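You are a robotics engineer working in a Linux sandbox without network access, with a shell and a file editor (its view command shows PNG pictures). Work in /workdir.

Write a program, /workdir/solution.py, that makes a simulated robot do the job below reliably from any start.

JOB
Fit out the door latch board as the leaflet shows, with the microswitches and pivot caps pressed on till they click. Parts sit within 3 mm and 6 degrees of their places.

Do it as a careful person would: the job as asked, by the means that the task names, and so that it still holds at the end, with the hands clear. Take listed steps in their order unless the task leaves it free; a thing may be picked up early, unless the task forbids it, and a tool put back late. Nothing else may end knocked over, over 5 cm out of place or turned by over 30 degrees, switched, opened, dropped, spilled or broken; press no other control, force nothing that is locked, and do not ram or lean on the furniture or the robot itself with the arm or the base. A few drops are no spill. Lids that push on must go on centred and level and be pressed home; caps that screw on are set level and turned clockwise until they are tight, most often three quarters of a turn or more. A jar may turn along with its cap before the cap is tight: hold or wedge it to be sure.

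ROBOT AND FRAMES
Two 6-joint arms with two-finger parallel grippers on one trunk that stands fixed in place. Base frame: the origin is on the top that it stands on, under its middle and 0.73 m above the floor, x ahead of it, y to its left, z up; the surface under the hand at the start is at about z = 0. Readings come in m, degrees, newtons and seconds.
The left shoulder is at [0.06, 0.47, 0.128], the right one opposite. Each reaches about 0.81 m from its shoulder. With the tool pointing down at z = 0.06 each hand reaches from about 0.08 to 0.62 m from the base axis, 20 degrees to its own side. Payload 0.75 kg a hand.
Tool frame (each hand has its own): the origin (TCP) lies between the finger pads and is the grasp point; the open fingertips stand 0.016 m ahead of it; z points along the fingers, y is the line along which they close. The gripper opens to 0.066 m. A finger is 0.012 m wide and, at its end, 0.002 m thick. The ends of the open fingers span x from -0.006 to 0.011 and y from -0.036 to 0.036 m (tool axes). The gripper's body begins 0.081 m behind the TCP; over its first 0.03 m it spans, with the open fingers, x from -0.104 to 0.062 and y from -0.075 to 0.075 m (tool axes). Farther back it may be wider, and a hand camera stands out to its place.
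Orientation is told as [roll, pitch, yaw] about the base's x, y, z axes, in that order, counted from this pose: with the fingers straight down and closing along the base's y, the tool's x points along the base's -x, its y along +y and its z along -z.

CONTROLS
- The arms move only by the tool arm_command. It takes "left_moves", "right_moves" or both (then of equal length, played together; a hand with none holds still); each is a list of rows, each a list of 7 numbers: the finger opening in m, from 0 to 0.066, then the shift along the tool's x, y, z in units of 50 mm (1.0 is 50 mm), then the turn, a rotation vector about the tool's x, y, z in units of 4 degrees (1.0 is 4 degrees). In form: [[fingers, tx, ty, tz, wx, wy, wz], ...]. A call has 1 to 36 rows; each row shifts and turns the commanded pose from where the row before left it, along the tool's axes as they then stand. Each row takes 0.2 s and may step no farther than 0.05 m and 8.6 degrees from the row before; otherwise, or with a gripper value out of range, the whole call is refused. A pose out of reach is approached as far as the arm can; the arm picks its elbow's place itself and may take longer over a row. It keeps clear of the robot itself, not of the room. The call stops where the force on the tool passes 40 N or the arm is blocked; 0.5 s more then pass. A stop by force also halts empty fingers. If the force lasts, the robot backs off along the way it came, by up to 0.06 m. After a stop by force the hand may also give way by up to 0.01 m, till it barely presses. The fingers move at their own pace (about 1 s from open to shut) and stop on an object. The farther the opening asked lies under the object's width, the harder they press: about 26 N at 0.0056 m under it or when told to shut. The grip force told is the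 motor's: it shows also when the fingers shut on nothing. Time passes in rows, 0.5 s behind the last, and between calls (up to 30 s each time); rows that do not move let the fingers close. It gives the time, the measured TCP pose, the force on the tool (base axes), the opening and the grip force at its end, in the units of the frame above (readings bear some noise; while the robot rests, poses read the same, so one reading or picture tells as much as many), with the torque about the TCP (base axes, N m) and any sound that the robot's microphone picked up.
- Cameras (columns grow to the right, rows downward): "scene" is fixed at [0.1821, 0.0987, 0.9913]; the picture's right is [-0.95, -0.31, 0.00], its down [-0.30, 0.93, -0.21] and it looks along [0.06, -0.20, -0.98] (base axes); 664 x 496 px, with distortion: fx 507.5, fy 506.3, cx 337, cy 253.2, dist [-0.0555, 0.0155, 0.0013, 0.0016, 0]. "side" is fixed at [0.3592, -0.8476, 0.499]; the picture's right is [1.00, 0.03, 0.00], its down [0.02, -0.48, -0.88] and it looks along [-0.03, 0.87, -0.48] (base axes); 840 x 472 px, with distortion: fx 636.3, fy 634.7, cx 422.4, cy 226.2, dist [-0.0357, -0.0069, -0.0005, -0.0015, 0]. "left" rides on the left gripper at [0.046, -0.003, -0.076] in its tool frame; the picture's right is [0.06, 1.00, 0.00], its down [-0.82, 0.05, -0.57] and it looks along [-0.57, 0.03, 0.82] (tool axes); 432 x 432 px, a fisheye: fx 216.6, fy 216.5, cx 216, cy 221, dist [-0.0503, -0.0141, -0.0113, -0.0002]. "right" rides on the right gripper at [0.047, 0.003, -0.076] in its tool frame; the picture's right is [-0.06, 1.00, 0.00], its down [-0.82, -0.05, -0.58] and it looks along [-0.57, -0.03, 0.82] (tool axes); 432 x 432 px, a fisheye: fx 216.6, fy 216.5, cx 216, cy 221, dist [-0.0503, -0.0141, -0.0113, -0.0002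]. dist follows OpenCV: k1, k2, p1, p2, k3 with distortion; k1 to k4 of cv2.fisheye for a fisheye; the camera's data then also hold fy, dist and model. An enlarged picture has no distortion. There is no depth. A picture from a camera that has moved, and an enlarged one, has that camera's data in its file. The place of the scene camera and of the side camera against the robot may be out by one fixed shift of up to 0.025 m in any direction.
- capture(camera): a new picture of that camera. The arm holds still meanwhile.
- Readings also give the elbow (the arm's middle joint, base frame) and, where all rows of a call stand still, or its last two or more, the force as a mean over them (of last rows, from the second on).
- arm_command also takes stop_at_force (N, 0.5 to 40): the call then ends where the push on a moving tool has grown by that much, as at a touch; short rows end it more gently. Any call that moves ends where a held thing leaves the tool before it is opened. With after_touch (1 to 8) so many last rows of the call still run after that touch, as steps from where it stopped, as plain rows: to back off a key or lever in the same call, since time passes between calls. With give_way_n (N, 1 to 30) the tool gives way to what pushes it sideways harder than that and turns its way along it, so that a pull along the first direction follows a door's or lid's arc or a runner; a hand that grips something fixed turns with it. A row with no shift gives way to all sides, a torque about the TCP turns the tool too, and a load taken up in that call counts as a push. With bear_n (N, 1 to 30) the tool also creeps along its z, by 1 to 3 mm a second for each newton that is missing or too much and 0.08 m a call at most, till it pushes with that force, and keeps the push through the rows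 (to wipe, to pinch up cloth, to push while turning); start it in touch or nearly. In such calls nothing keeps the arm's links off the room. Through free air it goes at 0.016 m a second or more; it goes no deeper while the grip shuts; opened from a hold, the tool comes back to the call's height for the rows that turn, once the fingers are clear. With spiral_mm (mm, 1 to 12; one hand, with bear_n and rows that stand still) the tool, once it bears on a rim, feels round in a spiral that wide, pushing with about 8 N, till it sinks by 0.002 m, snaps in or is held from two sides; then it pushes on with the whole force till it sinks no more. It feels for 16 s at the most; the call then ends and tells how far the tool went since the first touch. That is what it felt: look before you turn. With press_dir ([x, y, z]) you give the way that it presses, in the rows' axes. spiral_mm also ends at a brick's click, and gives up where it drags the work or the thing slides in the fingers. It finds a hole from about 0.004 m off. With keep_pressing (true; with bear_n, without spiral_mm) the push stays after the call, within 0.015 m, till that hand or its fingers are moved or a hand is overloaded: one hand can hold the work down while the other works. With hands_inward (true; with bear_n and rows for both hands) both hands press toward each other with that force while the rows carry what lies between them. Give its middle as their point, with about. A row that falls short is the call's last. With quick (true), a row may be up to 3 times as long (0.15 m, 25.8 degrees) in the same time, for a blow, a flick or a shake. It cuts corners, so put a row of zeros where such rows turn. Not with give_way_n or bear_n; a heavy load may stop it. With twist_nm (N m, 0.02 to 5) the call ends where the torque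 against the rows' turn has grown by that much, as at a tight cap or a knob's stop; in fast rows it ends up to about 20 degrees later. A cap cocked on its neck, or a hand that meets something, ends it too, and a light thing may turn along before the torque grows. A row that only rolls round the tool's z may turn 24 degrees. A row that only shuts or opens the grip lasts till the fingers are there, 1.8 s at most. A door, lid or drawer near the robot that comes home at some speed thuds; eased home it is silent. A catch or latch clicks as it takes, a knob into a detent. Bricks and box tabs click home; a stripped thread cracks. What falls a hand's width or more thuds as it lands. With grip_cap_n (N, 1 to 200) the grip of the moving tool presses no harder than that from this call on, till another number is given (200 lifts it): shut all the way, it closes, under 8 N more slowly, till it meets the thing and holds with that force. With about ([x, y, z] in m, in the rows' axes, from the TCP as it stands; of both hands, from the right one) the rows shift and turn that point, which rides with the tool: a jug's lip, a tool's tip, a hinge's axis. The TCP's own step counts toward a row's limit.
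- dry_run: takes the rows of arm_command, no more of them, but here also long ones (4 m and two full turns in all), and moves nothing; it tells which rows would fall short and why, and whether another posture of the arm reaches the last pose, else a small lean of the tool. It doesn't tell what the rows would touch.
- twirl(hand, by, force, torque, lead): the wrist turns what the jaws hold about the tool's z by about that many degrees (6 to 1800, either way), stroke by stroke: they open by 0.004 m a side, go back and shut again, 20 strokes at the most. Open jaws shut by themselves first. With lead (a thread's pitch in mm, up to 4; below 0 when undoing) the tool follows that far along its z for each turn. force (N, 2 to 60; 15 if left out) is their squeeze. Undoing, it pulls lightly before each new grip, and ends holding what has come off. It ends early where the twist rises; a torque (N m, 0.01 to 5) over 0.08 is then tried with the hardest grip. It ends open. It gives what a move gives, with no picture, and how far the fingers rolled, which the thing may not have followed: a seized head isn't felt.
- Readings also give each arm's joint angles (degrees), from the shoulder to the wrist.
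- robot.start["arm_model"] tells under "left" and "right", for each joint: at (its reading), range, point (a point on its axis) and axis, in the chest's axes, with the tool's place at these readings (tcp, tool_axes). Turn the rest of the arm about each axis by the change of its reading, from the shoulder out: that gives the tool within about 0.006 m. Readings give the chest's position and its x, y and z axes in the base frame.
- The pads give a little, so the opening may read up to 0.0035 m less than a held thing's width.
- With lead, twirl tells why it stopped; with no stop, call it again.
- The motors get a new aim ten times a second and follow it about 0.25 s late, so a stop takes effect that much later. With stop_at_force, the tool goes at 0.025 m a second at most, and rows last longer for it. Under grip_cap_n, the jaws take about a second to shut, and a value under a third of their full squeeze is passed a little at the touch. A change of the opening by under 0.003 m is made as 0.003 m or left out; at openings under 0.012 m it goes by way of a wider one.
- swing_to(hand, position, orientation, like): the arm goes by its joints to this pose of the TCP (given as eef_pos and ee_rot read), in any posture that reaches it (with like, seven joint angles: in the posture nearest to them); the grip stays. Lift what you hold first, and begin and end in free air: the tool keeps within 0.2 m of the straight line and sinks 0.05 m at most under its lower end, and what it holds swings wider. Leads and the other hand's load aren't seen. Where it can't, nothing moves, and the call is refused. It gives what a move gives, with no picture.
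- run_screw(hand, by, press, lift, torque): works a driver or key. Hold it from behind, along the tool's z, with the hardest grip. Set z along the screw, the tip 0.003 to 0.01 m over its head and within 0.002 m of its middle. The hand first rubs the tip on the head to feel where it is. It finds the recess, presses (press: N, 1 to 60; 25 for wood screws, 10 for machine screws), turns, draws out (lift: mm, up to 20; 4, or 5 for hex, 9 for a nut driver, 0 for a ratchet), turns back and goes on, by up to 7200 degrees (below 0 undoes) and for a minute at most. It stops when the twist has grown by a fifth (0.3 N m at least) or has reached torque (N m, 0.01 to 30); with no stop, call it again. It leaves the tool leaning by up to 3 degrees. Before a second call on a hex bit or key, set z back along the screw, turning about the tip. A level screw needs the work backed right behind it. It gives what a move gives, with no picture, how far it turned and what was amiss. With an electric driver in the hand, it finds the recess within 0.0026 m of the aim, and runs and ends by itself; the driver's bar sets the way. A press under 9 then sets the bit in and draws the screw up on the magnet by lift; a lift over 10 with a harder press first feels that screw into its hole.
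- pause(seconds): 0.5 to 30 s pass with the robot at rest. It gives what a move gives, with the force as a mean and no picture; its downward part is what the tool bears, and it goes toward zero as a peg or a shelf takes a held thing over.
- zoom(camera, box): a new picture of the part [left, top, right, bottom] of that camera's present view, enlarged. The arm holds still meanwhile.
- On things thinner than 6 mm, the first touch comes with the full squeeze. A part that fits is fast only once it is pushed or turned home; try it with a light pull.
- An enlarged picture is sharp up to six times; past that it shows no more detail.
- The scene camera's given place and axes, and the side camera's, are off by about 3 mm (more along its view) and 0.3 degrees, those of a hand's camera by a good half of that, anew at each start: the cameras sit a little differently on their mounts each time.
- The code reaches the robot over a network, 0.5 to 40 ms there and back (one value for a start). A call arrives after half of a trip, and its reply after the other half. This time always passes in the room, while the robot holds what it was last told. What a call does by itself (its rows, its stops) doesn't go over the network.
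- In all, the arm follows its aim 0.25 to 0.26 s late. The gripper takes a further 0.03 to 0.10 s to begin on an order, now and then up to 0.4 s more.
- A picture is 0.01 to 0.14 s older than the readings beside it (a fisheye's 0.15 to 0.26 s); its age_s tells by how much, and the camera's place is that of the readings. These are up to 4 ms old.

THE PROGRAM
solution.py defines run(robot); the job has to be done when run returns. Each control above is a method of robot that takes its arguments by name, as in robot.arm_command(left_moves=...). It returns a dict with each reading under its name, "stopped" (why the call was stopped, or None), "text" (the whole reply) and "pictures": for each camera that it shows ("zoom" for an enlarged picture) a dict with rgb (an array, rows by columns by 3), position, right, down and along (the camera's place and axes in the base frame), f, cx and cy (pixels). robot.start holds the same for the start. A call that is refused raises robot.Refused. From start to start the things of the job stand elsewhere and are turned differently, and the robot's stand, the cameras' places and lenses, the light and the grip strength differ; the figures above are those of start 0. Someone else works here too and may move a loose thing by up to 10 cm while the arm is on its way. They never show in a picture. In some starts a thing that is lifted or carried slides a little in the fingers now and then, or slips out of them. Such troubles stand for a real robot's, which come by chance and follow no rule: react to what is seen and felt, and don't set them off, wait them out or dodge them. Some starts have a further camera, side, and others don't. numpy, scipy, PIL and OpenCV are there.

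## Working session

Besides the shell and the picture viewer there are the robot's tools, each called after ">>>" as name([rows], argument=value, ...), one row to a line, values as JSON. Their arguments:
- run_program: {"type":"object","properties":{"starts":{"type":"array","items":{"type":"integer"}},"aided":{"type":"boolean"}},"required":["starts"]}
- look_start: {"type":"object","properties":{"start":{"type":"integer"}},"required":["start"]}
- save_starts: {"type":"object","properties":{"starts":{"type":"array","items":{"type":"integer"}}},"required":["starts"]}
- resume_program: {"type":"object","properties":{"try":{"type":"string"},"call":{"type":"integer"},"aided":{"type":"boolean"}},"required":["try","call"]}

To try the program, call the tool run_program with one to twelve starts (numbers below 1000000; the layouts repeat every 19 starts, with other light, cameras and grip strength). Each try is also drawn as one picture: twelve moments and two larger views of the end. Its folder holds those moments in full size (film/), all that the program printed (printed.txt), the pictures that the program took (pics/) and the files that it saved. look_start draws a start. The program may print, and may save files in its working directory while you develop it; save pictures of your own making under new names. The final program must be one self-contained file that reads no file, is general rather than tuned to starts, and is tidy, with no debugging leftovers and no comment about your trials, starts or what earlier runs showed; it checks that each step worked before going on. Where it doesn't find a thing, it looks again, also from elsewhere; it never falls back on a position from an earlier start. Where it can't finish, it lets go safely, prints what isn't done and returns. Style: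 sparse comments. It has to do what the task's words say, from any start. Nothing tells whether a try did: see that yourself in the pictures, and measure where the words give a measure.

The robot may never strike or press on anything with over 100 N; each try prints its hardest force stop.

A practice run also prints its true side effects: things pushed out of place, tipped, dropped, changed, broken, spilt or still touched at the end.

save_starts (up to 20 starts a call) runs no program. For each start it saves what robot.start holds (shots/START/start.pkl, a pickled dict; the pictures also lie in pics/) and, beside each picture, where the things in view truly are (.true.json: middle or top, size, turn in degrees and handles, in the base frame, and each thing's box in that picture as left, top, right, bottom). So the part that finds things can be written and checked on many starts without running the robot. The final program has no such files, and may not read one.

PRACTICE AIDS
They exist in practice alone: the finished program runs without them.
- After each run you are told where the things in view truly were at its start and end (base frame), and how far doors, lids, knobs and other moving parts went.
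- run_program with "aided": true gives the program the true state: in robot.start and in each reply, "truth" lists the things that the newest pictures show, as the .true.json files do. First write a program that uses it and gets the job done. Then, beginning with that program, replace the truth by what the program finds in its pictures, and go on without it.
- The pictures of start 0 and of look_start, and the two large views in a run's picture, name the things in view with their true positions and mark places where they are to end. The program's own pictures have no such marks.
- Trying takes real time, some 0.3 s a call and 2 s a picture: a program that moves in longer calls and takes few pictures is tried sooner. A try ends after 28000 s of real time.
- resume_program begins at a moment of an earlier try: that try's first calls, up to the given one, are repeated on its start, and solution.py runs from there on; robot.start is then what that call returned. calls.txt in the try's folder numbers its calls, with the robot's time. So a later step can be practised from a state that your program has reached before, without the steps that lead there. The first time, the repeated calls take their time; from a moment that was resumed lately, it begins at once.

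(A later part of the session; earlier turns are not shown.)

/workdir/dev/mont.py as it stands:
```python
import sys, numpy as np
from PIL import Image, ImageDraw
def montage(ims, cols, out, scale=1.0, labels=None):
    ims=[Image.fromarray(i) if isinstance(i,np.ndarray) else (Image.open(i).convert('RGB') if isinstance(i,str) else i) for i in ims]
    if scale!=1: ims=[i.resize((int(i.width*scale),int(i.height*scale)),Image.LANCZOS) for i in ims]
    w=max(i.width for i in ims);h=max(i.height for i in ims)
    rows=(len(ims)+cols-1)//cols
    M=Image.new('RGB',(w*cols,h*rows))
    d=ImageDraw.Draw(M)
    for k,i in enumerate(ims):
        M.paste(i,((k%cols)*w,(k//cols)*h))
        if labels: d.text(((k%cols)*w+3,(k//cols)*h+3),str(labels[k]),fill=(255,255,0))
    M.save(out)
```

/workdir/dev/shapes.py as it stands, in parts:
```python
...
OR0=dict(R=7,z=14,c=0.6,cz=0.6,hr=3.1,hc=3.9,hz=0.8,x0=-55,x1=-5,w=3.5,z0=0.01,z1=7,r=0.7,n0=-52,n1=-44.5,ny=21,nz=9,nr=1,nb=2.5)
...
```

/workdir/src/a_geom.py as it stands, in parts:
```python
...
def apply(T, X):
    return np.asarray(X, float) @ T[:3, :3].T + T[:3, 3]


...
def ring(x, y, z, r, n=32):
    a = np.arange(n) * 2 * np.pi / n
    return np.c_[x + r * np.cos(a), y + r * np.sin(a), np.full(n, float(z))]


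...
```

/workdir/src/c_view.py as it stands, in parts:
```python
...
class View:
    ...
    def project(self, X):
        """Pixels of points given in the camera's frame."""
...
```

```bash
cd /workdir; cat src/c_view.py; cat src/d_table.py
```

```text
# ---------------------------------------------------------------- pictures and edge fitting

class View:
    def __init__(self, picture):
        self.rgb = np.asarray(picture['rgb'])
        self.h, self.w = self.rgb.shape[:2]
        u, _, vt = np.linalg.svd(np.array([picture[k] for k in ('right', 'down', 'along')], float).T)
        self.T = pose(1000 * np.asarray(picture['position'], float), u @ vt)
        self.f = np.array([picture['f'], picture.get('fy', picture['f'])], float)
        self.c = np.array([picture['cx'], picture['cy']], float) + PIXEL_ORIGIN
        self.dist = picture.get('dist')
        self.fisheye = picture.get('model') == 'fisheye'
        self.image = cv2.GaussianBlur(self.rgb.astype(np.float32), (0, 0), 0.7)
        self.blocked = np.zeros((self.h, self.w), bool)

    def project(self, X):
        """Pixels of points given in the camera's frame."""
        X = np.atleast_2d(X)
        if self.fisheye:
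            r = np.hypot(X[:, 0], X[:, 1]) + 1e-9
            a = np.minimum(np.arctan2(r, X[:, 2]), 1.25)
            bent = a * (1 + sum(k * a ** (2 * i + 2) for i, k in enumerate(self.dist)))
            return X[:, :2] * (bent / r)[:, None] * self.f + self.c
        x, y = (X[:, :2] / np.maximum(X[:, 2:], 1e-3)).T
        if self.dist is not None:
            k1, k2, p1, p2, k3 = self.dist
            r2 = np.minimum(x * x + y * y, 1.5)
            g = 1 + r2 * (k1 + r2 * (k2 + r2 * k3))
            x, y = (x * g + 2 * p1 * x * y + p2 * (r2 + 2 * x * x),
                    y * g + 2 * p2 * x * y + p1 * (r2 + 2 * y * y))
        return np.c_[x, y] * self.f + self.c

    def inside(self, uv, margin=3):
        ok = (uv >= margin).all(1) & (uv < (self.w - 1 - margin, self.h - 1 - margin)).all(1)
        if self.fisheye:
            ok &= norm(uv - (self.w / 2, self.h / 2), axis=1) < self.w / 2 - 10
        return ok

    def clear(self, uv, margin=3):
        ok = self.inside(uv, margin)
        x, y = np.rint(uv[ok]).astype(int).T
        ok[ok] = ~self.blocked[y, x]
        return ok

    def sample(self, uv, image=None):
        image = self.image if image is None else image
        grid = uv.reshape(len(uv), -1, 2).astype(np.float32)
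        out = cv2.remap(image, grid[..., 0], grid[..., 1], cv2.INTER_LINEAR, borderMode=cv2.BORDER_REPLICATE)
        return out.reshape(uv.shape[:-1] + image.shape[2:])

    def outline(self, shape, T, others=()):
        """Visible edge points of a shape posed at T in the camera's frame: index, pixel, normal."""
        i = shape.visible(inv(T)[:3, 3])
        X = apply(T, shape.points[i])
        uv = self.project(X)
        step = self.project(X + 0.05 * shape.tangents[i] @ T[:3, :3].T) - uv
        ok = self.clear(uv) & (X[:, 2] > 5) & (norm(step, axis=1) > 0.015 * self.f[0] / norm(X, axis=1))
        for other, To, grow in others:
            ok[ok] = ~other.hides(apply(inv(To), X[ok]), inv(To)[:3, 3], grow=grow)
        return i[ok], uv[ok], unit(step[ok])[:, ::-1] * (1, -1)

    def edges(self, uv, normal, reach):
        """Offsets and strengths of the colour steps along each normal."""
        s = np.arange(-reach - 1.5, reach + 1.6, 0.5)
        side = np.array([-1.0, 0.0, 1.0])[:, None] * (normal[:, ::-1] * (1, -1))[:, None, None]
        line = self.sample(uv[:, None, None] + s[:, None, None] * normal[:, None, None] + side).mean(2)
        g = norm(line[:, 4:] - line[:, :-4], axis=2) / np.sqrt(line[:, 2:-2].mean(2) / 128 + 0.1)
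        a, b, c = g[:, :-2], g[:, 1:-1], g[:, 2:]
        peak = (b > a) & (b >= c)
        offset = s[3:-3] + 0.25 * (a - c) / np.where(peak, a - 2 * b + c, -1)
        return offset, np.where(peak, b, 0)


def match(offset, strength, shift, width):
    """The likeliest edge for each model point: its offset, and a weight."""
    firm = strength ** 2 / (strength ** 2 + EDGE_CONTRAST ** 2)
    score = firm * np.sqrt(strength) / (1 + ((offset - shift[:, None]) / width) ** 2)
    best = (np.arange(len(offset)), score.argmax(1))
    return offset[best], firm[best]


class Fit:
    def __init__(self, T, quality=0.0, count=0, information=None):
        self.T, self.quality, self.count, self.information = T, quality, count, information


def fit_shape(shape, views, T, spread, reaches=(8, 5, 3, 2), others=(), prior=None):
    """Refines the pose T of a shape in pictures taken from one place.

    spread tells how far T (or prior) may be out, along and about the shape's own axes.
    """
    prior = T if prior is None else prior
    stiff = np.diag(1 / np.asarray(spread, float) ** 2)
    H = stiff
    for reach in reaches:
        found = []
        for view in views:
            i, uv, normal = view.outline(shape, T, others)
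            if len(i):
                found.append((view, shape.points[i], uv, normal, *view.edges(uv, normal, reach)))
        if not found:
            return Fit(T)
        for width in np.geomspace(reach / 2, max(reach / 5, 0.6), 4):
            H, b, good, count = stiff.copy(), -stiff @ twist(inv(prior) @ T), 0.0, 0
            for view, P, uv, normal, offset, strength in found:
                def shift(d):
                    return ((view.project(apply(T @ nudge(d), P)) - uv) * normal).sum(1)
                now = shift(np.zeros(6))
                J = np.array([shift(d) - now for d in 0.01 * np.eye(6)]).T / 0.01
                hit, firm = match(offset, strength, now, width)
                miss = hit - now
                weight = firm / (1 + (miss / width) ** 2) ** 2 / (3 * width) ** 2
                H += J.T @ (J * weight[:, None])
                b += J.T @ (weight * miss)
                good += (firm * (np.abs(miss) < 1.2)).sum()
                count += len(P)
            T = T @ nudge(np.linalg.solve(H, b))
    return Fit(T, good / count, count, H - stiff)


def search_shape(shape, view, starts, span, others=(), keep=3):
    """Slides each start pose over the picture by up to span pixels; gives the best as (score, pose)."""
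    cell = max(1.0, span / 20)
    small = cv2.resize(cv2.GaussianBlur(view.image, (0, 0), 0.5 * cell), None, fx=1 / cell, fy=1 / cell)
    gx, gy = (cv2.Sobel(small, cv2.CV_32F, *d) / 4 for d in ((1, 0), (0, 1)))
    light = np.sqrt(small.mean(2) / 128 + 0.1)
    n = int(span / cell)
    maps = []
    for a in np.arange(12) * np.pi / 12:
        g = norm(gx * np.cos(a) + gy * np.sin(a), axis=2) / light
        across = norm(gy * np.cos(a) - gx * np.sin(a), axis=2) / light
        g = np.maximum(g - 1.5 * across, 0)
        maps.append(np.pad(g / (g + 2 * EDGE_CONTRAST), n + 2).astype(np.float32))
    windows = np.lib.stride_tricks.sliding_window_view(np.array(maps), (2 * n + 1, 2 * n + 1), (1, 2))
    results = []
    for T in starts:
        i, uv, normal = view.outline(shape, T, others)
        if len(i) < 12:
            continue
        some = slice(None, None, len(i) // 400 + 1)
        x, y = np.rint((uv[some] + 0.5) / cell + 1.5).astype(int).T
        k = np.rint(np.arctan2(normal[some, 1], normal[some, 0]) * 12 / np.pi).astype(int) % 12
        score = windows[k, y, x].mean(0)
        dy, dx = np.array(np.unravel_index(score.argmax(), score.shape)) - n
        X = apply(T, shape.points[i].mean(0))
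        J = np.array([view.project(apply(pose(R=rot(w)), X))[0] for w in np.eye(3)]) - view.project(X)
        results.append((score.max(), pose(R=rot(np.linalg.pinv(J.T) @ (cell * dx, cell * dy))) @ T))
    return sorted(results, key=lambda r: -r[0])[:keep]


def spun(T, centre, angles):
    """T turned about the line of sight to a point of the shape."""
    return [pose(R=rot(a * unit(apply(T, centre)))) @ T for a in angles]


# ---------------------------------------------------------------- the table seen from above

def against_mat(rgb, seen):
    """Log hue (red and blue over green) and log brightness, both counted from the green mat's."""
    tone = np.log(rgb + 6)
    hue = np.dstack([tone[..., 0] - tone[..., 1], tone[..., 2] - tone[..., 1]])
    light = tone.mean(2)
    green = seen & (hue.mean(2) < -0.1) & (hue.max(2) < 0.03)
    if green.sum() < 20:
        green = np.ones_like(green)
    return hue - np.median(hue[green], axis=0), light - np.median(light[green])


def mat_view(view):
    """The view with nothing in it but the mat's borders."""
    hue, _ = against_mat(view.image, ~view.blocked)
    plain = copy.copy(view)
    plain.image = cv2.GaussianBlur(60 + 100 * (hue.mean(2) > 0.11).astype(np.float32), (0, 0), 1.0)
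    plain.image = np.dstack([plain.image] * 3)
    return plain


class Plan:
    """A picture laid flat on the table: one cell for every `cell` mm, rows along x."""

    def __init__(self, view, T, area, cell, z=7.0):
        self.origin, self.cell = np.array([area[0], area[2]], float), cell
        x, y = np.meshgrid(np.arange(area[0], area[1], cell), np.arange(area[2], area[3], cell), indexing='ij')
        X = apply(inv(T), np.c_[x.ravel(), y.ravel(), np.full(x.size, z)])
        uv = view.project(X)
        self.seen = (view.clear(uv, 1) & (X[:, 2] > 0.3 * norm(X, axis=1))).reshape(x.shape)
        self.rgb = view.sample(uv.reshape(x.shape + (2,)))
        self.hue, self.light = against_mat(self.rgb, self.seen)
        self.mat = self.seen & (norm(self.hue, axis=2) < 0.13) & (self.light > -0.75) & (self.light < 0.4)

    def place(self, cells):
        return self.origin + self.cell * np.asarray(cells, float)


def board_guess(plan):
    """Where a bright slab of the board's size lies in the bare mat."""
    white = (~plan.mat & plan.seen & (plan.light > 0.25)).astype(np.float32)
    mat = plan.mat.astype(np.float32)
    n = int(175 / plan.cell)
    x, y = np.mgrid[-n:n + 1, -n:n + 1] * plan.cell
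    best = (-1, None)
    for yaw in range(-180, 0, 3):
        c, s = np.cos(np.radians(yaw)), np.sin(np.radians(yaw))
        u, v = np.abs(c * x + s * y), np.abs(c * y - s * x)
        masks = ((u < 118) & (v < 37), (u < 140) & (v < 50), (u < 160) & (v < 70) & ((u > 146) | (v > 56)))
        score = sum(cv2.filter2D(layer, -1, (m / m.sum()).astype(np.float32), borderType=cv2.BORDER_CONSTANT)
                    for layer, m in zip((white, plan.seen - mat, mat), masks))
        if score.max() > best[0]:
            best = (score.max(), flat(*plan.place(np.unravel_index(score.argmax(), score.shape)), 0, yaw))
    return best
```

```bash
cd /workdir; cat dev/core.py dev/shapes.py dev/arm0.py dev/ba.py; cat solution.py
```

```text
import glob,pickle,sys
PIXEL_ORIGIN=0.0
EDGE_CONTRAST=8.0
for f in ['a_geom','c_view','d_table']: exec(open(f'/workdir/src/{f}.py').read())
from mont import montage
from PIL import Image
def draw(view,items,scale=2,dots=True):
    im=cv2.resize(view.rgb,None,fx=scale,fy=scale,interpolation=cv2.INTER_CUBIC)
    for it in items:
        shape,T=it[:2];col=it[2] if len(it)>2 else (255,0,0)
        i,uv,n=view.outline(shape,T,it[3] if len(it)>3 else ())
        for u in np.rint((uv+0.5)*scale-0.5).astype(int): im[u[1]:u[1]+1+(scale>1.5),u[0]:u[0]+1+(scale>1.5)]=col
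    return im
from core import *
BOARD0=dict(bx=142,by=52.2,bz=14,br=0.5,px0=-120,px1=120,py0=-38.6,py1=38.6,pz=17,ry=36.4,rz=20.5,fy=-36.1,fz=26,g0=-99,g1=-80.4,g2=74.2,g3=93,
  s0x=-79.7,s0y=21.55,s1x=12.2,s1y=-3.9,s2x=85.6,s2y=21.55,padx=15,pady=9,padz=20,hx=11.2,hy=5.1,pinr=1.5,pinz=27.3,pinc=1.3,pint=0.72,
  w0=-18.4,w1=-15.5,w2=-17.25,wy=7.1,wz=30.4,wm=26,p0x=-40.9,p0y=-14.1,p1x=53,p1y=-14.1,postr=3,postz=38.5,postc=1.4,postt=2.0,
  t0x=-69.4,t1x=88.7,ty=7.3,tyc=-14.1,stopr=1.8,stopz=24.2,stopc=1.5,stopt=0.8,cx=133.7,cy=44,dx0=-110.2,dx1=110.2,dy=-22.2,scr=3.9,scz=2.4)
def board_solids(p):
    g=type('P',(),p)
    S=[box(-g.bx,g.bx,-g.by,g.by,0,g.bz,g.br),box(g.px0,g.px1,g.py0,g.py1,g.bz,g.pz),box(g.px0,g.px1,g.ry,g.py1,g.pz,g.rz)]
    S+=[box(a,b,g.py0,g.fy,g.pz,g.fz) for a,b in ((g.px0,g.g0),(g.g1,g.g2),(g.g3,g.px1))]
    for T in (flat(g.s0x,g.s0y),flat(g.s1x,g.s1y,0,90),flat(g.s2x,g.s2y)):
        S.append(apply(T,box(-g.padx,g.padx,-g.pady,g.pady,g.pz,g.padz)))
        S.append(apply(T,[(x,y,z) for y in (-g.wy,g.wy) for x,z in ((g.w0,g.pz),(g.w1,g.pz),(g.w1,g.wm),(g.w2,g.wz),(g.w0,g.wz))]))
        for s in (-1,1): S.append(apply(T,lathe(s*g.hx,s*g.hy,[(g.pinr,g.padz),(g.pinr,g.pinz-g.pinc),(g.pint,g.pinz)],24)))
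    for x,y in ((g.p0x,g.p0y),(g.p1x,g.p1y)): S.append(lathe(x,y,[(g.postr,g.pz),(g.postr,g.postz-g.postc),(g.postt,g.postz)]))
    for x in (g.t0x,g.t1x):
        for s in (-1,1): S.append(lathe(x,g.tyc+s*g.ty,[(g.stopr,g.pz),(g.stopr,g.stopz-g.stopc),(g.stopt,g.stopz)],24))
    for x,y,z in [(a*g.cx,b*g.cy,g.bz) for a in (-1,1) for b in (-1,1)]+[(g.dx0,g.dy,g.pz),(g.dx1,g.dy,g.pz)]:
        S.append(lathe(x,y,[(g.scr*np.cos(a),z+g.scz*np.sin(a)) for a in np.radians([0,25,45,65,85])],24))
    return S,[]
SW0=dict(x=14,y=8,r=1.5,z=10.5,hx=11.1,hy=5.15,hr=1.55,t1=23.5,ty=4.2,tw=0.4,tz0=2.9,tz1=7.6,px0=-10,px1=-6.2,py=-11,pz0=3.4,pz1=7.2,pr=0.6)
def switch_solids(p):
    g=type('P',(),p)
    S=[slab(g.x,g.y,g.r,0,g.z)]+[box(g.x-1,g.t1,s*g.ty-g.tw,s*g.ty+g.tw,g.tz0,g.tz1) for s in (-1,1)]+[box(g.px0,g.px1,g.py,-g.y+1,g.pz0,g.pz1,g.pr)]
    return S,[(ring(s*g.hx,s*g.hy,g.z,g.hr,24),UP) for s in (-1,1)]
OR0=dict(R=7,z=14,c=0.6,cz=0.6,hr=3.1,hc=3.9,hz=0.8,x0=-55,x1=-5,w=3.5,z0=0.01,z1=7,r=0.7,n0=-52,n1=-44.5,ny=21,nz=9,nr=1,nb=2.5)
YE0=dict(OR0,x0=-25,x1=40,n0=23,n1=30.5)
def lever_solids(p):
    g=type('P',(),p)
    S=[lathe(0,0,[(g.R,0),(g.R,g.z-g.cz),(g.R-g.c,g.z)],48),box(g.x0,g.x1,-g.w,g.w,g.z0,g.z1,g.r),box(g.n0,g.n1,g.nb,g.ny,g.z0,g.nz,g.nr)]
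    return S,[(ring(0,0,g.z,g.hc),UP),(ring(0,0,g.z-0.01,g.hr),UP)][:1]
CAP0=dict(R=7.5,z=12,c=1.4,cz=1.6)
def cap_solids(p):
    g=type('P',(),p)
    return [lathe(0,0,[(g.R,0),(g.R,g.z-g.cz),(g.R-g.c,g.z)],48)],[]
from core import *
JOINTS=[0,1,3,4,5,6]
def read_pose(r,side):
    return pose(1000*np.array(r[side+'_eef_pos']),Rotation.from_euler('xyz',r[side+'_ee_rot'],degrees=True).as_matrix()@np.diag([-1.,1,-1]))
def down(x,y,z,yaw=0): return flat(x,y,z,yaw)@pose(R=np.diag([-1.,1,-1]))
class Kin:
    def __init__(s,start,side):
        m=start['arm_model'][side];chest=1000*np.array(start['chest position'])
        s.at=np.array(m['at'])[JOINTS];s.range=np.array(m['range'])[JOINTS]
        s.axes=unit(np.array(m['axis'])[JOINTS]);s.pts=1000*np.array(m['point'])[JOINTS]+chest
        u,_,vt=np.linalg.svd(np.array(m['tool_axes']).T);s.tool=pose(1000*np.array(m['tcp'])+chest,u@vt)
    def chain(s,q):
        T=np.eye(4);A=[];P=[]
        for R,a,p in zip(rot(s.axes*(q-s.at)[:,None]),s.axes,s.pts):
            A.append(T[:3,:3]@a);P.append(apply(T,p));T=T@pose(p-R@p,R)
        return T@s.tool,np.array(A),np.array(P)
    def fk(s,q): return s.chain(q)[0]
    def jac(s,q):
        T,A,P=s.chain(q);return T,np.vstack([np.radians(np.cross(A,T[:3,3]-P)).T,A.T])
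    def ik(s,G,q):
        q=np.array(q,float)
        for _ in range(60):
            T,J=s.jac(q);e=np.r_[G[:3,3]-T[:3,3],twist(G@inv(T))[3:]]
            if np.abs(e).max()<1e-4:
                q[5]=wrap(q[5]);return q if ((q>s.range[:,0])&(q<s.range[:,1])).all() and q[2]>13 else None
            d=np.linalg.solve(J.T@J+1e-4*np.eye(6),J.T@e);q+=d*min(1,15/np.abs(d).max())
class Arm(Kin):
    def __init__(s,robot,side):
        Kin.__init__(s,robot.start,side);s.robot=robot;s.side=side;s.take(robot.start);s.aim=s.q.copy();s.g=66;s.log=[]
    def take(s,r):
        s.r=r;s.T=read_pose(r,s.side);s.F=np.array(r[s.side+'_ft_force']);s.M=np.array(r[s.side+'_ft_torque']);q=np.array(r[s.side+'_joint angles'])[JOINTS]
        T,J=s.jac(q);e=np.r_[s.T[:3,3]-T[:3,3],twist(s.T@inv(T))[3:]];W=np.r_[[1/0.1]*3,[1/0.04]*3]
        s.q=q+np.linalg.lstsq(np.vstack([J*W[:,None],np.eye(6)/0.035]),np.r_[e*W,np.zeros(6)],rcond=None)[0];s.q0=q
        s.tau=J.T@np.r_[s.F*1e-3*57.3,s.M]
    def play(s,qs,g=None,**k):
        s.g=s.g if g is None else g;rows=[];T=s.fk(s.aim)
        for q in qs:
            N=s.fk(q);d=twist(inv(T)@N);rows.append([s.g/1000]+[float(x) for x in d/[50,50,50,4,4,4]]);T=N
        for i in range(0,len(rows),36):
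            r=s.robot.arm_command(**{s.side+'_moves':rows[i:i+36]},**k)
            if r['stopped']: print('STOPPED',r['stopped']);break
        s.aim=np.array(qs[-1]);s.take(r);return r
    def move(s,G,g=None,step=35,hold=0,**k):
        A=s.fk(s.aim);q1=s.ik(G,s.aim)
        if q1 is None: print('unreachable',twist(G));return None
        n=int(max(1,np.ceil(norm(G[:3,3]-A[:3,3])/step),np.ceil(abs(q1[5]-s.aim[5])/6),np.ceil(abs(q1[0]-s.aim[0])/4),np.ceil(norm(twist(inv(A)@G)[3:])/7)))
        for m in range(n,200):
            qs=[s.aim+(q1-s.aim)*(i+1)/m for i in range(m)]
            Ts=[s.fk(q) for q in [s.aim]+qs];d=np.array([twist(inv(a)@b) for a,b in zip(Ts,Ts[1:])])
            if norm(d[:,:3],axis=1).max()<45 and norm(d[:,3:],axis=1).max()<8: break
        return s.play(qs+[q1]*hold,g,**k)
    def show(s,tag=''):
        print(tag,'t',s.r['t'],'p',s.T[:3,3].round(1),'err',(s.T-s.fk(s.aim))[:3,3].round(1),'dq',(s.aim-s.q).round(2),'F',s.F,s.r['stopped'])
np.set_printoptions(suppress=True,linewidth=200)
from shapes import *
def verts(fn,p):
    S,M=fn(p);return np.vstack(list(S)+[m for m,_ in M])
def block_dark(v,th=60):
    m=(cv2.GaussianBlur(v.rgb,(0,0),1.5).max(2)<th).astype(np.uint8)
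    m=cv2.morphologyEx(m,cv2.MORPH_OPEN,np.ones((7,7),np.uint8))
    n,lab=cv2.connectedComponents(m)
    ids=set(np.r_[lab[0],lab[-1],lab[:,0],lab[:,-1]])-{0}
    v.blocked=cv2.dilate(np.isin(lab,list(ids)).astype(np.uint8),np.ones((11,11),np.uint8))>0
def ba(fn,p,groups,fixed,reaches,spacing=1.0,prior=0.5,origin=False,verbose=True):
    """groups: list of dict(views,T,spread)"""
    p=dict(p);keys=[k for k in p if k not in fixed];n=len(keys)+2
    for reach in reaches:
        sh=Shape(*fn(p),spacing=spacing);V0=sh.vertices
        dV=np.array([(verts(fn,{**p,k:p[k]+0.01})-V0)/0.01 for k in keys])
        N=n+6*len(groups);H=np.zeros((N,N));b=np.zeros(N);tot=0;good=0;ss=0
        H[np.arange(n),np.arange(n)]=1/prior**2
        if not origin: H[n-2,n-2]=H[n-1,n-1]=1e12
        for gi,g in enumerate(groups):
            T=g['T'];sl=np.r_[np.arange(n),n+6*gi+np.arange(6)]
            H[sl[-6:],sl[-6:]]+=1/np.array(g.get('spread',[5,5,5,2,2,2]))**2
            for v in g['views']:
                i,uv,nr=v.outline(sh,T,g.get('others',()))
                if len(i)<5: continue
                P=sh.points[i];off,st=v.edges(uv,nr,reach);w=max(reach/3,0.7)
                hit,firm=match(off,st,np.zeros(len(i)),w)
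                def shift(T,P): return ((v.project(apply(T,P))-uv)*nr).sum(1)/0.01
                Jp=np.array([shift(T@nudge(d),P) for d in 0.01*np.eye(6)]).T
                Jx=Jp[:,:3]
                dP=dV[:,sh.ends[i,0]]*(1-sh.along[i])+dV[:,sh.ends[i,1]]*sh.along[i]
                J=np.c_[np.einsum('knj,nj->nk',dP,Jx),nr,Jp]
                wt=firm/(1+(hit/w)**2)**2/(2*w)**2
                H[np.ix_(sl,sl)]+=J.T@(J*wt[:,None]);b[sl]+=J.T@(wt*hit)
                tot+=len(i);good+=(firm*(abs(hit)<1)).sum();ss+=(firm*(abs(hit)<1)*hit**2).sum()
        d=np.linalg.solve(H,b);sd=np.sqrt(np.diag(np.linalg.inv(H)))
        for k,x in zip(keys,d): p[k]+=x
        for gi,g in enumerate(groups):
            g['T']=g['T']@nudge(d[n+6*gi:n+6*gi+6])
            for v in g['views']: v.c=v.c+d[n-2:n]
        if verbose: print(reach,round(good/tot,3),round(np.sqrt(ss/good),3),np.abs(d[:n]).max().round(3),d[n-2:n].round(3))
    print(' '.join(f'{k}={p[k]:.2f}({s:.2f})' for k,s in zip(keys,sd)))
    return p
import sys; sys.path.insert(0,'/workdir/dev')
from arm0 import *
from shapes import *
def zoom(robot,cam,v,T,X,half):
    u=v.project(apply(inv(T),X))[0];h=np.array([half,half*v.h/v.w]);u=np.clip(u,h,(v.w,v.h)-h)
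    return robot.zoom(camera=cam,box=[int(round(x)) for x in np.r_[u-h,u+h]])['pictures']['zoom']
def run(robot):
    rng=np.random.default_rng(1)
    A={s:Arm(robot,s) for s in('left','right')}
    truth=robot.start['truth']
    T=[t for t in truth if any(w in t['name'] for w in ['latch','switch','pivot'])]
    leaf=[t for t in truth if t['name']=='leaflet' and abs(t['centre'][1])<0.3][0]
    LF=flat(*(1000*np.array(leaf['centre'][:2])),0,leaf['yaw'])
    def free(G):
        P=apply(inv(LF)@G,np.vstack([box(-112,65,-30,30,-150,-78),box(-45,45,-80,80,-150,-78)]))
        Q=apply(G,np.vstack([box(-112,65,-30,30,-150,-78),box(-45,45,-80,80,-150,-78)]))
        return (P[:,1]+96-0.45*P[:,2]).max()<-20 and norm(Q[:,:2],axis=1).min()>90
    home={'left':down(200,430,250),'right':down(200,-430,250)}
    for s in A: A[s].move(home[s])
    D=[]
    def rec(tag,side,p,a=None,**k):
        D.append(dict(tag=tag,side=side,pic=p,q=a.q.copy() if a else None,aim=a.aim.copy() if a else None,T=a.T.copy() if a else None,**k))
    p=robot.capture(camera='scene')['pictures']['scene'];v=View(p)
    sc,TB=board_guess(Plan(v,v.T,(0,640,-480,480),4,15));print('board',sc,twist(TB))
    for cam in ('scene','side'):
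        p=robot.capture(camera=cam)['pictures'][cam];rec('full',cam,p);v=View(p)
        for t in T:
            c=1000*np.array(t['centre'])
            if v.inside(v.project(apply(inv(v.T),c)))[0]: rec(t['name'],cam,zoom(robot,cam,v,v.T,c,v.w/12),truth=t)
        for x in (-85,0,85): rec('board',cam,zoom(robot,cam,v,v.T,apply(TB,[x,0,15]),v.w/11))
        rec('board',cam,zoom(robot,cam,v,v.T,apply(TB,[0,0,15]),v.w/5.5))
    for side,a in A.items():
        sg=1 if side=='left' else -1
        jobs=[]
        for yaw in np.sort(rng.uniform(-115,115,22)):
            for k in range(60):
                c=apply(TB,[rng.uniform(-120,120),rng.uniform(-20,20),17]);h=rng.choice([72,80,100,150])
                G=down(c[0],c[1],h,yaw)@pose((rng.uniform(-10,20),0,0),rot([rng.normal()*2,rng.normal()*2,0]))
                q=a.ik(G,a.aim)
                if q is not None and q[2]>24 and abs(q[5])<165 and free(G): jobs.append(('board',c,G,None));break
        for t in T:
            c=1000*np.array(t['centre']);n=0
            for yaw in rng.permutation(np.arange(-150,180,30)):
                G=down(c[0],c[1],rng.choice([45,60]),yaw)@flat(rng.uniform(-10,10),0)
                q=a.ik(G,a.aim)
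                if q is not None and 26<q[2]<140 and abs(q[5])<165 and free(G) and n<2 and c[0]<450: jobs.append((t['name'],c,G,t));n+=1
        for tag,c,G,t in jobs:
            if t or len(D) and D[-1]['side']!=side:
                H=a.fk(a.aim);H[2,3]=max(H[2,3],85);a.move(H);H=G.copy();H[2,3]=85;a.move(H)
            r=a.move(G,hold=2)
            if r is None: continue
            if r['stopped'] or 'short' in r['text']: print(r['text']);break
            a.take(robot.pause(seconds=0.5))
            p=robot.capture(camera=side)['pictures'][side];rec('full',side,p,a);v=View(p)
            rec(tag,side,zoom(robot,side,v,v.T,c,80 if not t or 'lever' in tag else 55),a,truth=t)
        H=a.fk(a.aim);H[2,3]=max(H[2,3],85);a.move(H);a.move(home[side])
    pickle.dump(dict(D=D,TB=TB,start={k:v for k,v in robot.start.items() if k!='pictures'}),open('D.pkl','wb'))
```

View /workdir/start0/pics/000_scene.png

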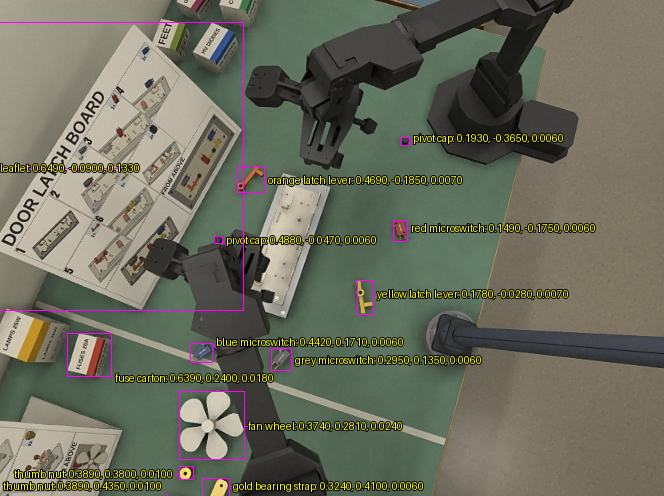

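```bash
cd /workdir; cat dev/t3.py dev/t5.py dev/t6.py dev/t7.py dev/mont.py; ls v | head -80
```

```text
from ba import *
np.set_printoptions(suppress=True,linewidth=200)
B=Shape(*board_solids(BOARD0),spacing=2.0)
LID=Shape([box(-141.5,141.5,-51.7,51.7,13.5,14)],spacing=2)
out={}
for st in (0,3,9,13,14,17):
    R=pickle.load(open(f'runs/007_start{st}/D.pkl','rb'));D=R['D'];TB=R['TB']
    for cam in('scene','side'):
        I=[i for i,d in enumerate(D) if d['side']==cam and d['tag']=='board']
        vs=[View(D[i]['pic']) for i in I];v=vs[-1];m=mat_view(v)
        c=search_shape(LID,m,spun(inv(v.T)@TB,B.centre,[-1,0,1]),110)
        f=fit_shape(LID,[m],c[0][1],[20,20,20,.3,.3,2],(30,20,12,8,5))
        f=fit_shape(B,vs,f.T,[20,20,20,.5,.5,2],(8,5,3,2))
        print(st,cam,round(f.quality,2),twist(v.T@f.T).round(1))
        if f.quality>0.55: out[st,tuple(I)]=f.T
    for i,d in enumerate(D):
        if d['tag']=='board' and d['q'] is not None:
            v=View(D[i-1]['pic']);z=View(d['pic']);block_dark(v);block_dark(z);T=inv(v.T)@TB;m=mat_view(v)
            f=fit_shape(LID,[m],T,[20,20,20,4,4,4],(70,50,35,20,12,8,5))
            f=fit_shape(B,[v],f.T,[5,5,5,2,2,2],(6,5,3,2))
            f2=fit_shape(B,[v,z],f.T,[2,2,2,1,1,1],(5,3,2))
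            if f.quality>0.62: out[st,(i-1,i)]=f2.T
            else: print('  bad',st,i,round(f.quality,2))
pickle.dump(out,open('dev/bviews.pkl','wb'));print(len(out))
from ba import *
np.set_printoptions(suppress=True,linewidth=200)
V=pickle.load(open('dev/bviews.pkl','rb'));G=[]
for st in (0,3,9,13,14,17):
    D=pickle.load(open(f'runs/007_start{st}/D.pkl','rb'))['D']
    for n,((s,I),T) in enumerate(V.items()):
        if s==st and (len(I)==4 or n%3==0):
            vs=[View(D[i]['pic']) for i in I]
            if len(I)==2:
                for v in vs: block_dark(v)
            G.append(dict(views=vs,T=T))
print(len(G))
p=ba(board_solids,BOARD0,G,['bx','scz'],[4]*4+[3]*6,spacing=1.3,origin=True)
print(G[5]['views'][0].c)
pickle.dump(p,open('dev/board2.pkl','wb'))
from ba import *
np.set_printoptions(suppress=True,linewidth=200)
SH={'switch':Shape(*switch_solids(SW0),spacing=.7),'orange':Shape(*lever_solids(OR0),spacing=.7),'yellow':Shape(*lever_solids(YE0),spacing=.7),'cap':Shape(*cap_solids(CAP0),spacing=.5)}
def kind(n): return 'switch' if 'switch' in n else 'cap' if 'cap' in n else n.split()[0]
out={}
for st in (0,3,9,13,14,17):
    D=pickle.load(open(f'runs/007_start{st}/D.pkl','rb'))['D']
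    for i,d in enumerate(D):
        if d.get('truth'):
            t=d['truth'];k=kind(t['name']);S=SH[k];v=View(d['pic'])
            if d['q'] is not None and k!='cap': block_dark(v,45)
            c=1000*np.array(t['centre']);starts=[]
            for y in ([0] if k=='cap' else [t['yaw']+a+b for a in(0,90,180,270) for b in (-4,0,4)]):
                starts.append(inv(v.T)@flat(c[0],c[1],0,y)@flat(*(-S.centre[:2])))
            c=search_shape(S,v,starts,130)
            if not c: continue
            sp=[10,10,10,3,3,5] if d['q'] is not None else [20,20,20,.3,.3,5]
            f=max((fit_shape(S,[v],x[1],sp,(16,12,8,5,3,2)) for x in c),key=lambda f:f.quality)
            W=v.T@f.T
            out[st,i]=(k,f.T,f.quality)
            print(st,i,d['side'],t['name'],round(f.quality,2),(apply(W,S.centre)-1000*np.array(t['centre'])).round(1),round(wrap(yaw_of(W)-t['yaw']),1),round(tilt_of(W),1))
pickle.dump(out,open('dev/pviews.pkl','wb'))
from ba import *
np.set_printoptions(suppress=True,linewidth=200)
PV=pickle.load(open('dev/pviews.pkl','rb'))
G={k:[] for k in('switch','orange','yellow','cap')}
for st in (0,3,9,13,14,17):
    D=pickle.load(open(f'runs/007_start{st}/D.pkl','rb'))['D']
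    for (s,i),(k,T,q) in PV.items():
        if s==st and q>0.42 and D[i]['side']!='scene':
            v=View(D[i]['pic'])
            if D[i]['q'] is not None and k!='cap': block_dark(v,45)
            W=v.T@T;t=D[i]['truth']
            if k=='switch' and abs(wrap(yaw_of(W)-t['yaw']-90*('red' in t['name'])))>20: continue
            if k=='cap' and q<0.8: continue
            G[k].append(dict(views=[v],T=T,spread=[5,5,5,1,1,1] if D[i]['q'] is not None else [10,10,10,.05,.05,.5]))
            if D[i]['q'] is None: G[k][-1]['T']=inv(v.T)@flat(*W[:3,3],yaw_of(W))
out={}
for k,fn,p,fx in (('switch',switch_solids,SW0,['hx']),('orange',lever_solids,OR0,['R','x1','hr','hz','nb','z0']),('yellow',lever_solids,YE0,['R','hr','hz','nb','z0']),('cap',cap_solids,CAP0,['R'])):
    print(k,len(G[k]))
    p=ba(fn,p,G[k],fx,[12]*4+[8]*4+[5]*4+[3]*6,spacing=0.6,verbose=False);out[k]=p
    S=Shape(*fn(p),spacing=.5)
    gs=[g for g in G[k] if g['views'][0].w==432][::5][:3]+[g for g in G[k] if g['views'][0].w!=432][:1]
    ims=[]
    for g in gs:
        v=g['views'][0];im=draw(v,[(S,g['T'])],2);u=(2*v.project(apply(g['T'],S.centre))[0]).astype(int);h=260
        u=np.clip(u,h,np.array(im.shape[1::-1])-h);ims.append(im[u[1]-h:u[1]+h,u[0]-h:u[0]+h])
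    out['im'+k]=ims
montage(sum([out.pop('im'+k) for k in G],[]),4,'v/a.png',scale=0.9)
pickle.dump(out,open('dev/parts1.pkl','wb'))
import sys, numpy as np
from PIL import Image, ImageDraw
def montage(ims, cols, out, scale=1.0, labels=None):
    ims=[Image.fromarray(i) if isinstance(i,np.ndarray) else (Image.open(i).convert('RGB') if isinstance(i,str) else i) for i in ims]
    if scale!=1: ims=[i.resize((int(i.width*scale),int(i.height*scale)),Image.LANCZOS) for i in ims]
    w=max(i.width for i in ims);h=max(i.height for i in ims)
    rows=(len(ims)+cols-1)//cols
    M=Image.new('RGB',(w*cols,h*rows))
    d=ImageDraw.Draw(M)
    for k,i in enumerate(ims):
        M.paste(i,((k%cols)*w,(k//cols)*h))
        if labels: d.text(((k%cols)*w+3,(k//cols)*h+3),str(labels[k]),fill=(255,255,0))
    M.save(out)
a.png
b.png
```

```bash
cd /workdir; export OMP_NUM_THREADS=1; sed -i 's/PIXEL_ORIGIN=0.0/PIXEL_ORIGIN=-0.5/' dev/core.py
cat > dev/t8.py <<'E'
from ba import *
PV=pickle.load(open('dev/pviews.pkl','rb'))
ims={'orange':[],'yellow':[]}
for st in (0,3,9,13,14,17):
    D=pickle.load(open(f'runs/007_start{st}/D.pkl','rb'))['D']
    for (s,i),(k,T,q) in PV.items():
        if s==st and k in ims and D[i]['side']!='scene':
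            im=D[i]['pic']['rgb']
            if D[i]['side']=='side':
                v=View(D[i]['pic']);u=v.project(apply(T,[0,0,5]))[0].astype(int);u=np.clip(u,216,(v.w-216,v.h-216));im=im[u[1]-216:u[1]+216,u[0]-216:u[0]+216]
            ims[k].append(im)
print({k:len(v) for k,v in ims.items()})
montage(ims['orange'][::3][:6]+ims['yellow'][::3][:6],4,'v/a.png')
E
python dev/t8.py
```

```text
{'orange': 14, 'yellow': 18}
```

View /workdir/v/a.png

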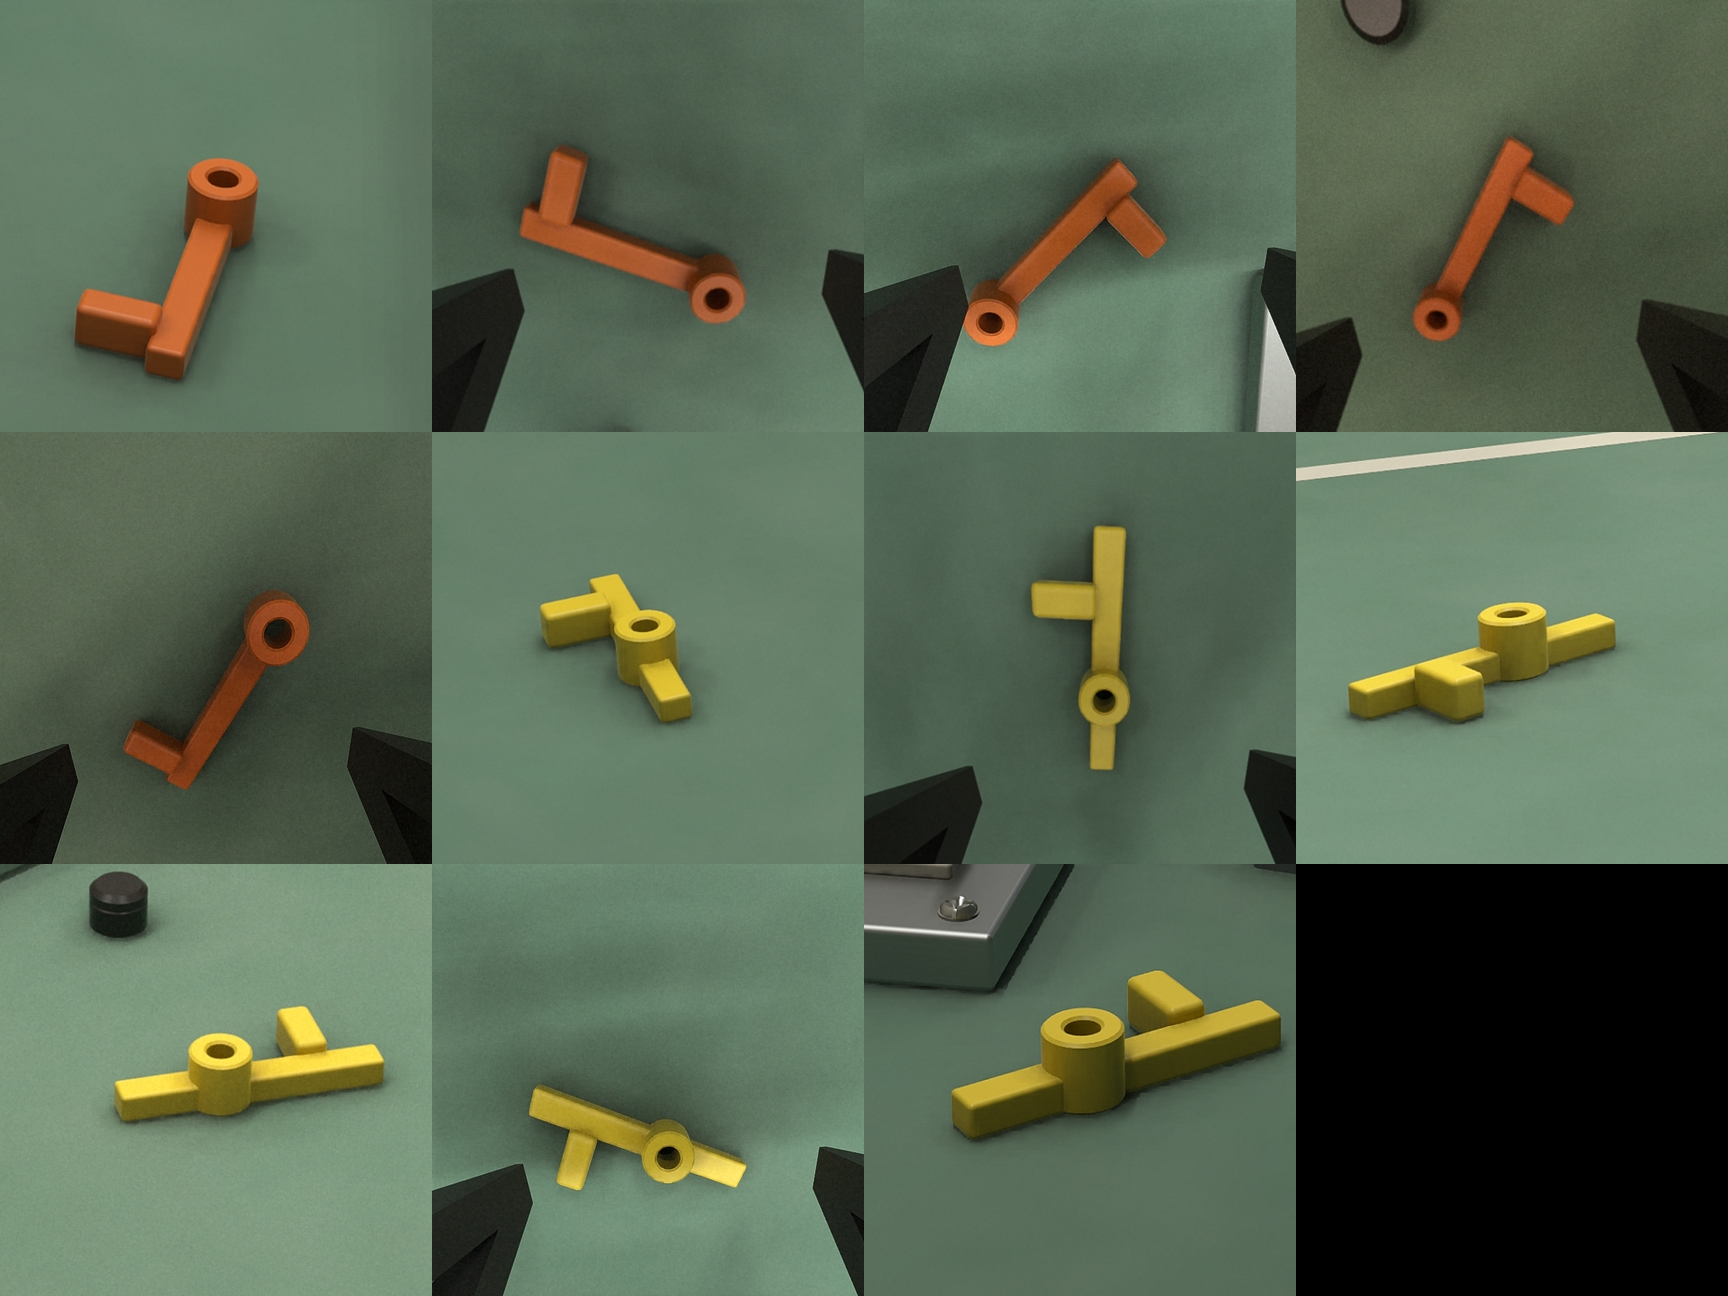

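```bash
cd /workdir; export OMP_NUM_THREADS=1
python - <<'E'
import re
s=open('dev/shapes.py').read()
s=s.replace("SW0=dict(x=14,y=8,r=1.5,z=10.5,hx=11.1,hy=5.15,hr=1.55,t1=23.5,ty=4.2,tw=0.4,tz0=2.9,tz1=7.6,px0=-10,px1=-6.2,py=-11,pz0=3.4,pz1=7.2,pr=0.6)","SW0=dict(x=15,y=9,r=1.7,z=11,hx=11,hy=5,hr=1.75,t1=25,ty=5,tw=0.4,tz0=2.4,tz1=8.4,px0=-10,px1=-6,py=-12,pz0=3.4,pz1=7.5,pr=0.6)")
s=s.replace("OR0=dict(R=7,z=14,c=0.6,cz=0.6,hr=3.1,hc=3.9,hz=0.8,x0=-55,x1=-5,w=3.5,z0=0.01,z1=7,r=0.7,n0=-52,n1=-44.5,ny=21,nz=9,nr=1,nb=2.5)","OR0=dict(R=7.5,z=14,c=0.6,cz=0.6,hr=3.3,hc=3.9,hz=0.6,x0=-54.5,x1=-5,w=4,z0=0.01,z1=7,r=0.8,n0=-50.5,n1=-42.5,ny=20,nz=10,nr=1.2,nb=3)")
s=s.replace("YE0=dict(OR0,x0=-25,x1=40,n0=23,n1=30.5)","YE0=dict(OR0,x0=-25,x1=40,n0=21.5,n1=29.5)")
s=s.replace("return S,[(ring(0,0,g.z,g.hc),UP),(ring(0,0,g.z-0.01,g.hr),UP)][:1]","return S,[(ring(0,0,g.z,g.hc),UP)]")
open('dev/shapes.py','w').write(s)
E
sed -i "s/hc=3.9/hc=3.5/" dev/shapes.py
time python dev/t6.py | grep -E "lever" 
```

```text
0 1 scene orange latch lever 0.8 [ -3.4 -14.2  -7.7] -0.8 0.6
0 2 scene yellow latch lever 0.71 [ -7.1 -11.1  -5.3] 0.1 0.8
0 13 side orange latch lever 0.87 [-7.3 -9.   0.6] -0.3 0.3
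0 14 side yellow latch lever 0.78 [-9.9 -3.3 -2.1] 0.1 0.3
0 69 left yellow latch lever 0.68 [ -2.1 -14.1  -1.7] 0.5 5.6
0 71 left yellow latch lever 0.78 [ -5.  -13.6   0.9] 1.4 6.3
0 125 right yellow latch lever 0.71 [-6.5  9.2  1.1] -1.8 2.2
0 127 right yellow latch lever 0.72 [-7.4  8.8  1.1] -1.6 3.0
3 1 scene orange latch lever 0.81 [ 17.  -15.8  -1.4] 0.4 1.0
3 2 scene yellow latch lever 0.68 [ 16.9 -13.9  -2.4] 0.0 1.0
3 13 side orange latch lever 0.82 [  9.3 -23.2   2.5] -0.2 0.7
3 14 side yellow latch lever 0.66 [  7.3 -17.6   5. ] 0.8 0.9
9 1 scene orange latch lever 0.81 [  1.7 -15.    0.3] -0.1 0.9
9 2 scene yellow latch lever 0.61 [ -4.   -8.2 -10.9] 0.2 0.5
9 13 side orange latch lever 0.85 [ 9.3 -7.3  0.9] -0.4 0.3
9 14 side yellow latch lever 0.74 [ 7.4 -7.9  1.5] 0.1 0.1
9 69 left yellow latch lever 0.7 [-5.7 -8.4  2. ] 6.4 2.7
9 71 left yellow latch lever 0.69 [-5.8 -5.8  1.9] 6.4 3.0
9 125 right orange latch lever 0.83 [-1.9 -4.1 -1. ] 2.0 0.4
9 127 right orange latch lever 0.84 [ 0.7 -6.4 -0.8] 1.6 1.7
13 1 scene orange latch lever 0.71 [  9.1 -21.6  -7.5] -0.5 1.1
13 2 scene yellow latch lever 0.68 [  8.1 -17.7  -0.3] -0.2 1.0
13 13 side orange latch lever 0.85 [ 11.4 -25.1  -2.5] -0.2 0.5
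13 14 side yellow latch lever 0.78 [  5.4 -17.2   2.2] -0.2 0.7
13 69 left yellow latch lever 0.74 [ 1.   0.9 -1.7] 0.8 1.1
13 71 left yellow latch lever 0.76 [-0.5  0.7 -1.6] 0.7 1.0
13 129 right orange latch lever 0.88 [ 7.2 -7.3 -3.3] 4.5 5.1
13 131 right orange latch lever 0.82 [  8.8 -14.8  -3.4] 4.6 6.2
13 133 right yellow latch lever 0.73 [12.2 -5.8 -4. ] 3.4 5.1
13 135 right yellow latch lever 0.79 [13.2 -6.4 -4.3] 3.5 5.4
14 1 scene orange latch lever 0.81 [-17.3   5.1  -0.5] 0.4 0.9
14 2 scene yellow latch lever 0.73 [-15.2   6.8  -3.6] 0.7 0.8
14 13 side orange latch lever 0.81 [-7.9 -9.   2.2] 0.1 0.2
14 14 side yellow latch lever 0.8 [-4.7 -8.6  1.2] -0.0 0.3
14 125 right orange latch lever 0.8 [ 3.9  4.  -2.1] 0.8 2.6
14 127 right orange latch lever 0.78 [ 5.3  3.2 -2.7] 1.6 2.3
17 1 scene orange latch lever 0.7 [ -5.7 -13.3   1.6] 0.3 0.7
17 2 scene yellow latch lever 0.54 [-2.8 -7.9 -8.1] 1.2 0.5
17 13 side orange latch lever 0.89 [-14.  -26.5   2.4] 0.2 0.3
17 14 side yellow latch lever 0.65 [-15.2 -18.7   5. ] -2.0 1.0
17 69 left yellow latch lever 0.56 [ 3.8  1.4 -3.9] -0.7 3.7
17 71 left yellow latch lever 0.63 [ 1.9  1.9 -2.6] -0.6 3.1
17 129 right orange latch lever 0.84 [-1.1  2.4 -5. ] 2.6 2.0
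17 131 right orange latch lever 0.89 [ 2.9 -2.4 -5.2] 2.6 2.6
real	0m13.404s
user	0m13.234s
sys	0m0.239s
```

```bash
cd /workdir; export OMP_NUM_THREADS=1
sed -i "s/(('switch',switch_solids,SW0,\['hx'\]),('orange',lever_solids,OR0,\['R','x1','hr','hz','nb','z0'\]),('yellow',lever_solids,YE0,\['R','hr','hz','nb','z0'\])/(('switch',switch_solids,SW0,['x']),('orange',lever_solids,OR0,['x0','x1','hr','hz','nb','z0','c','cz']),('yellow',lever_solids,YE0,['x1','hr','hz','nb','z0','c','cz'])/; s/\[12\]\*4+\[8\]\*4+\[5\]\*4+\[3\]\*6/[5]*4+[3]*8/; s/q>0.42/q>0.55/" dev/t7.py; python dev/t7.py
```

```text
switch 50
y=9.02(0.01) r=1.75(0.04) z=10.91(0.02) hx=10.96(0.02) hy=4.98(0.01) hr=1.74(0.01) t1=24.82(0.02) ty=4.98(0.01) tw=0.41(0.01) tz0=2.37(0.04) tz1=8.40(0.03) px0=-9.93(0.04) px1=-6.00(0.04) py=-11.95(0.03) pz0=3.41(0.07) pz1=7.50(0.08) pr=0.70(0.07)
orange 14
R=7.56(0.02) z=13.96(0.06) hc=3.31(0.04) w=4.00(0.02) z1=6.81(0.08) r=0.68(0.09) n0=-50.58(0.06) n1=-42.44(0.06) ny=20.08(0.06) nz=9.97(0.08) nr=1.34(0.08)
yellow 18
R=7.56(0.02) z=13.54(0.04) hc=3.23(0.03) x0=-24.94(0.06) w=4.00(0.02) z1=6.30(0.06) r=0.47(0.07) n0=20.74(0.07) n1=28.54(0.08) ny=19.95(0.06) nz=9.06(0.09) nr=0.57(0.13)
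cap 30
z=11.85(0.05) c=1.43(0.01) cz=1.65(0.03)
```

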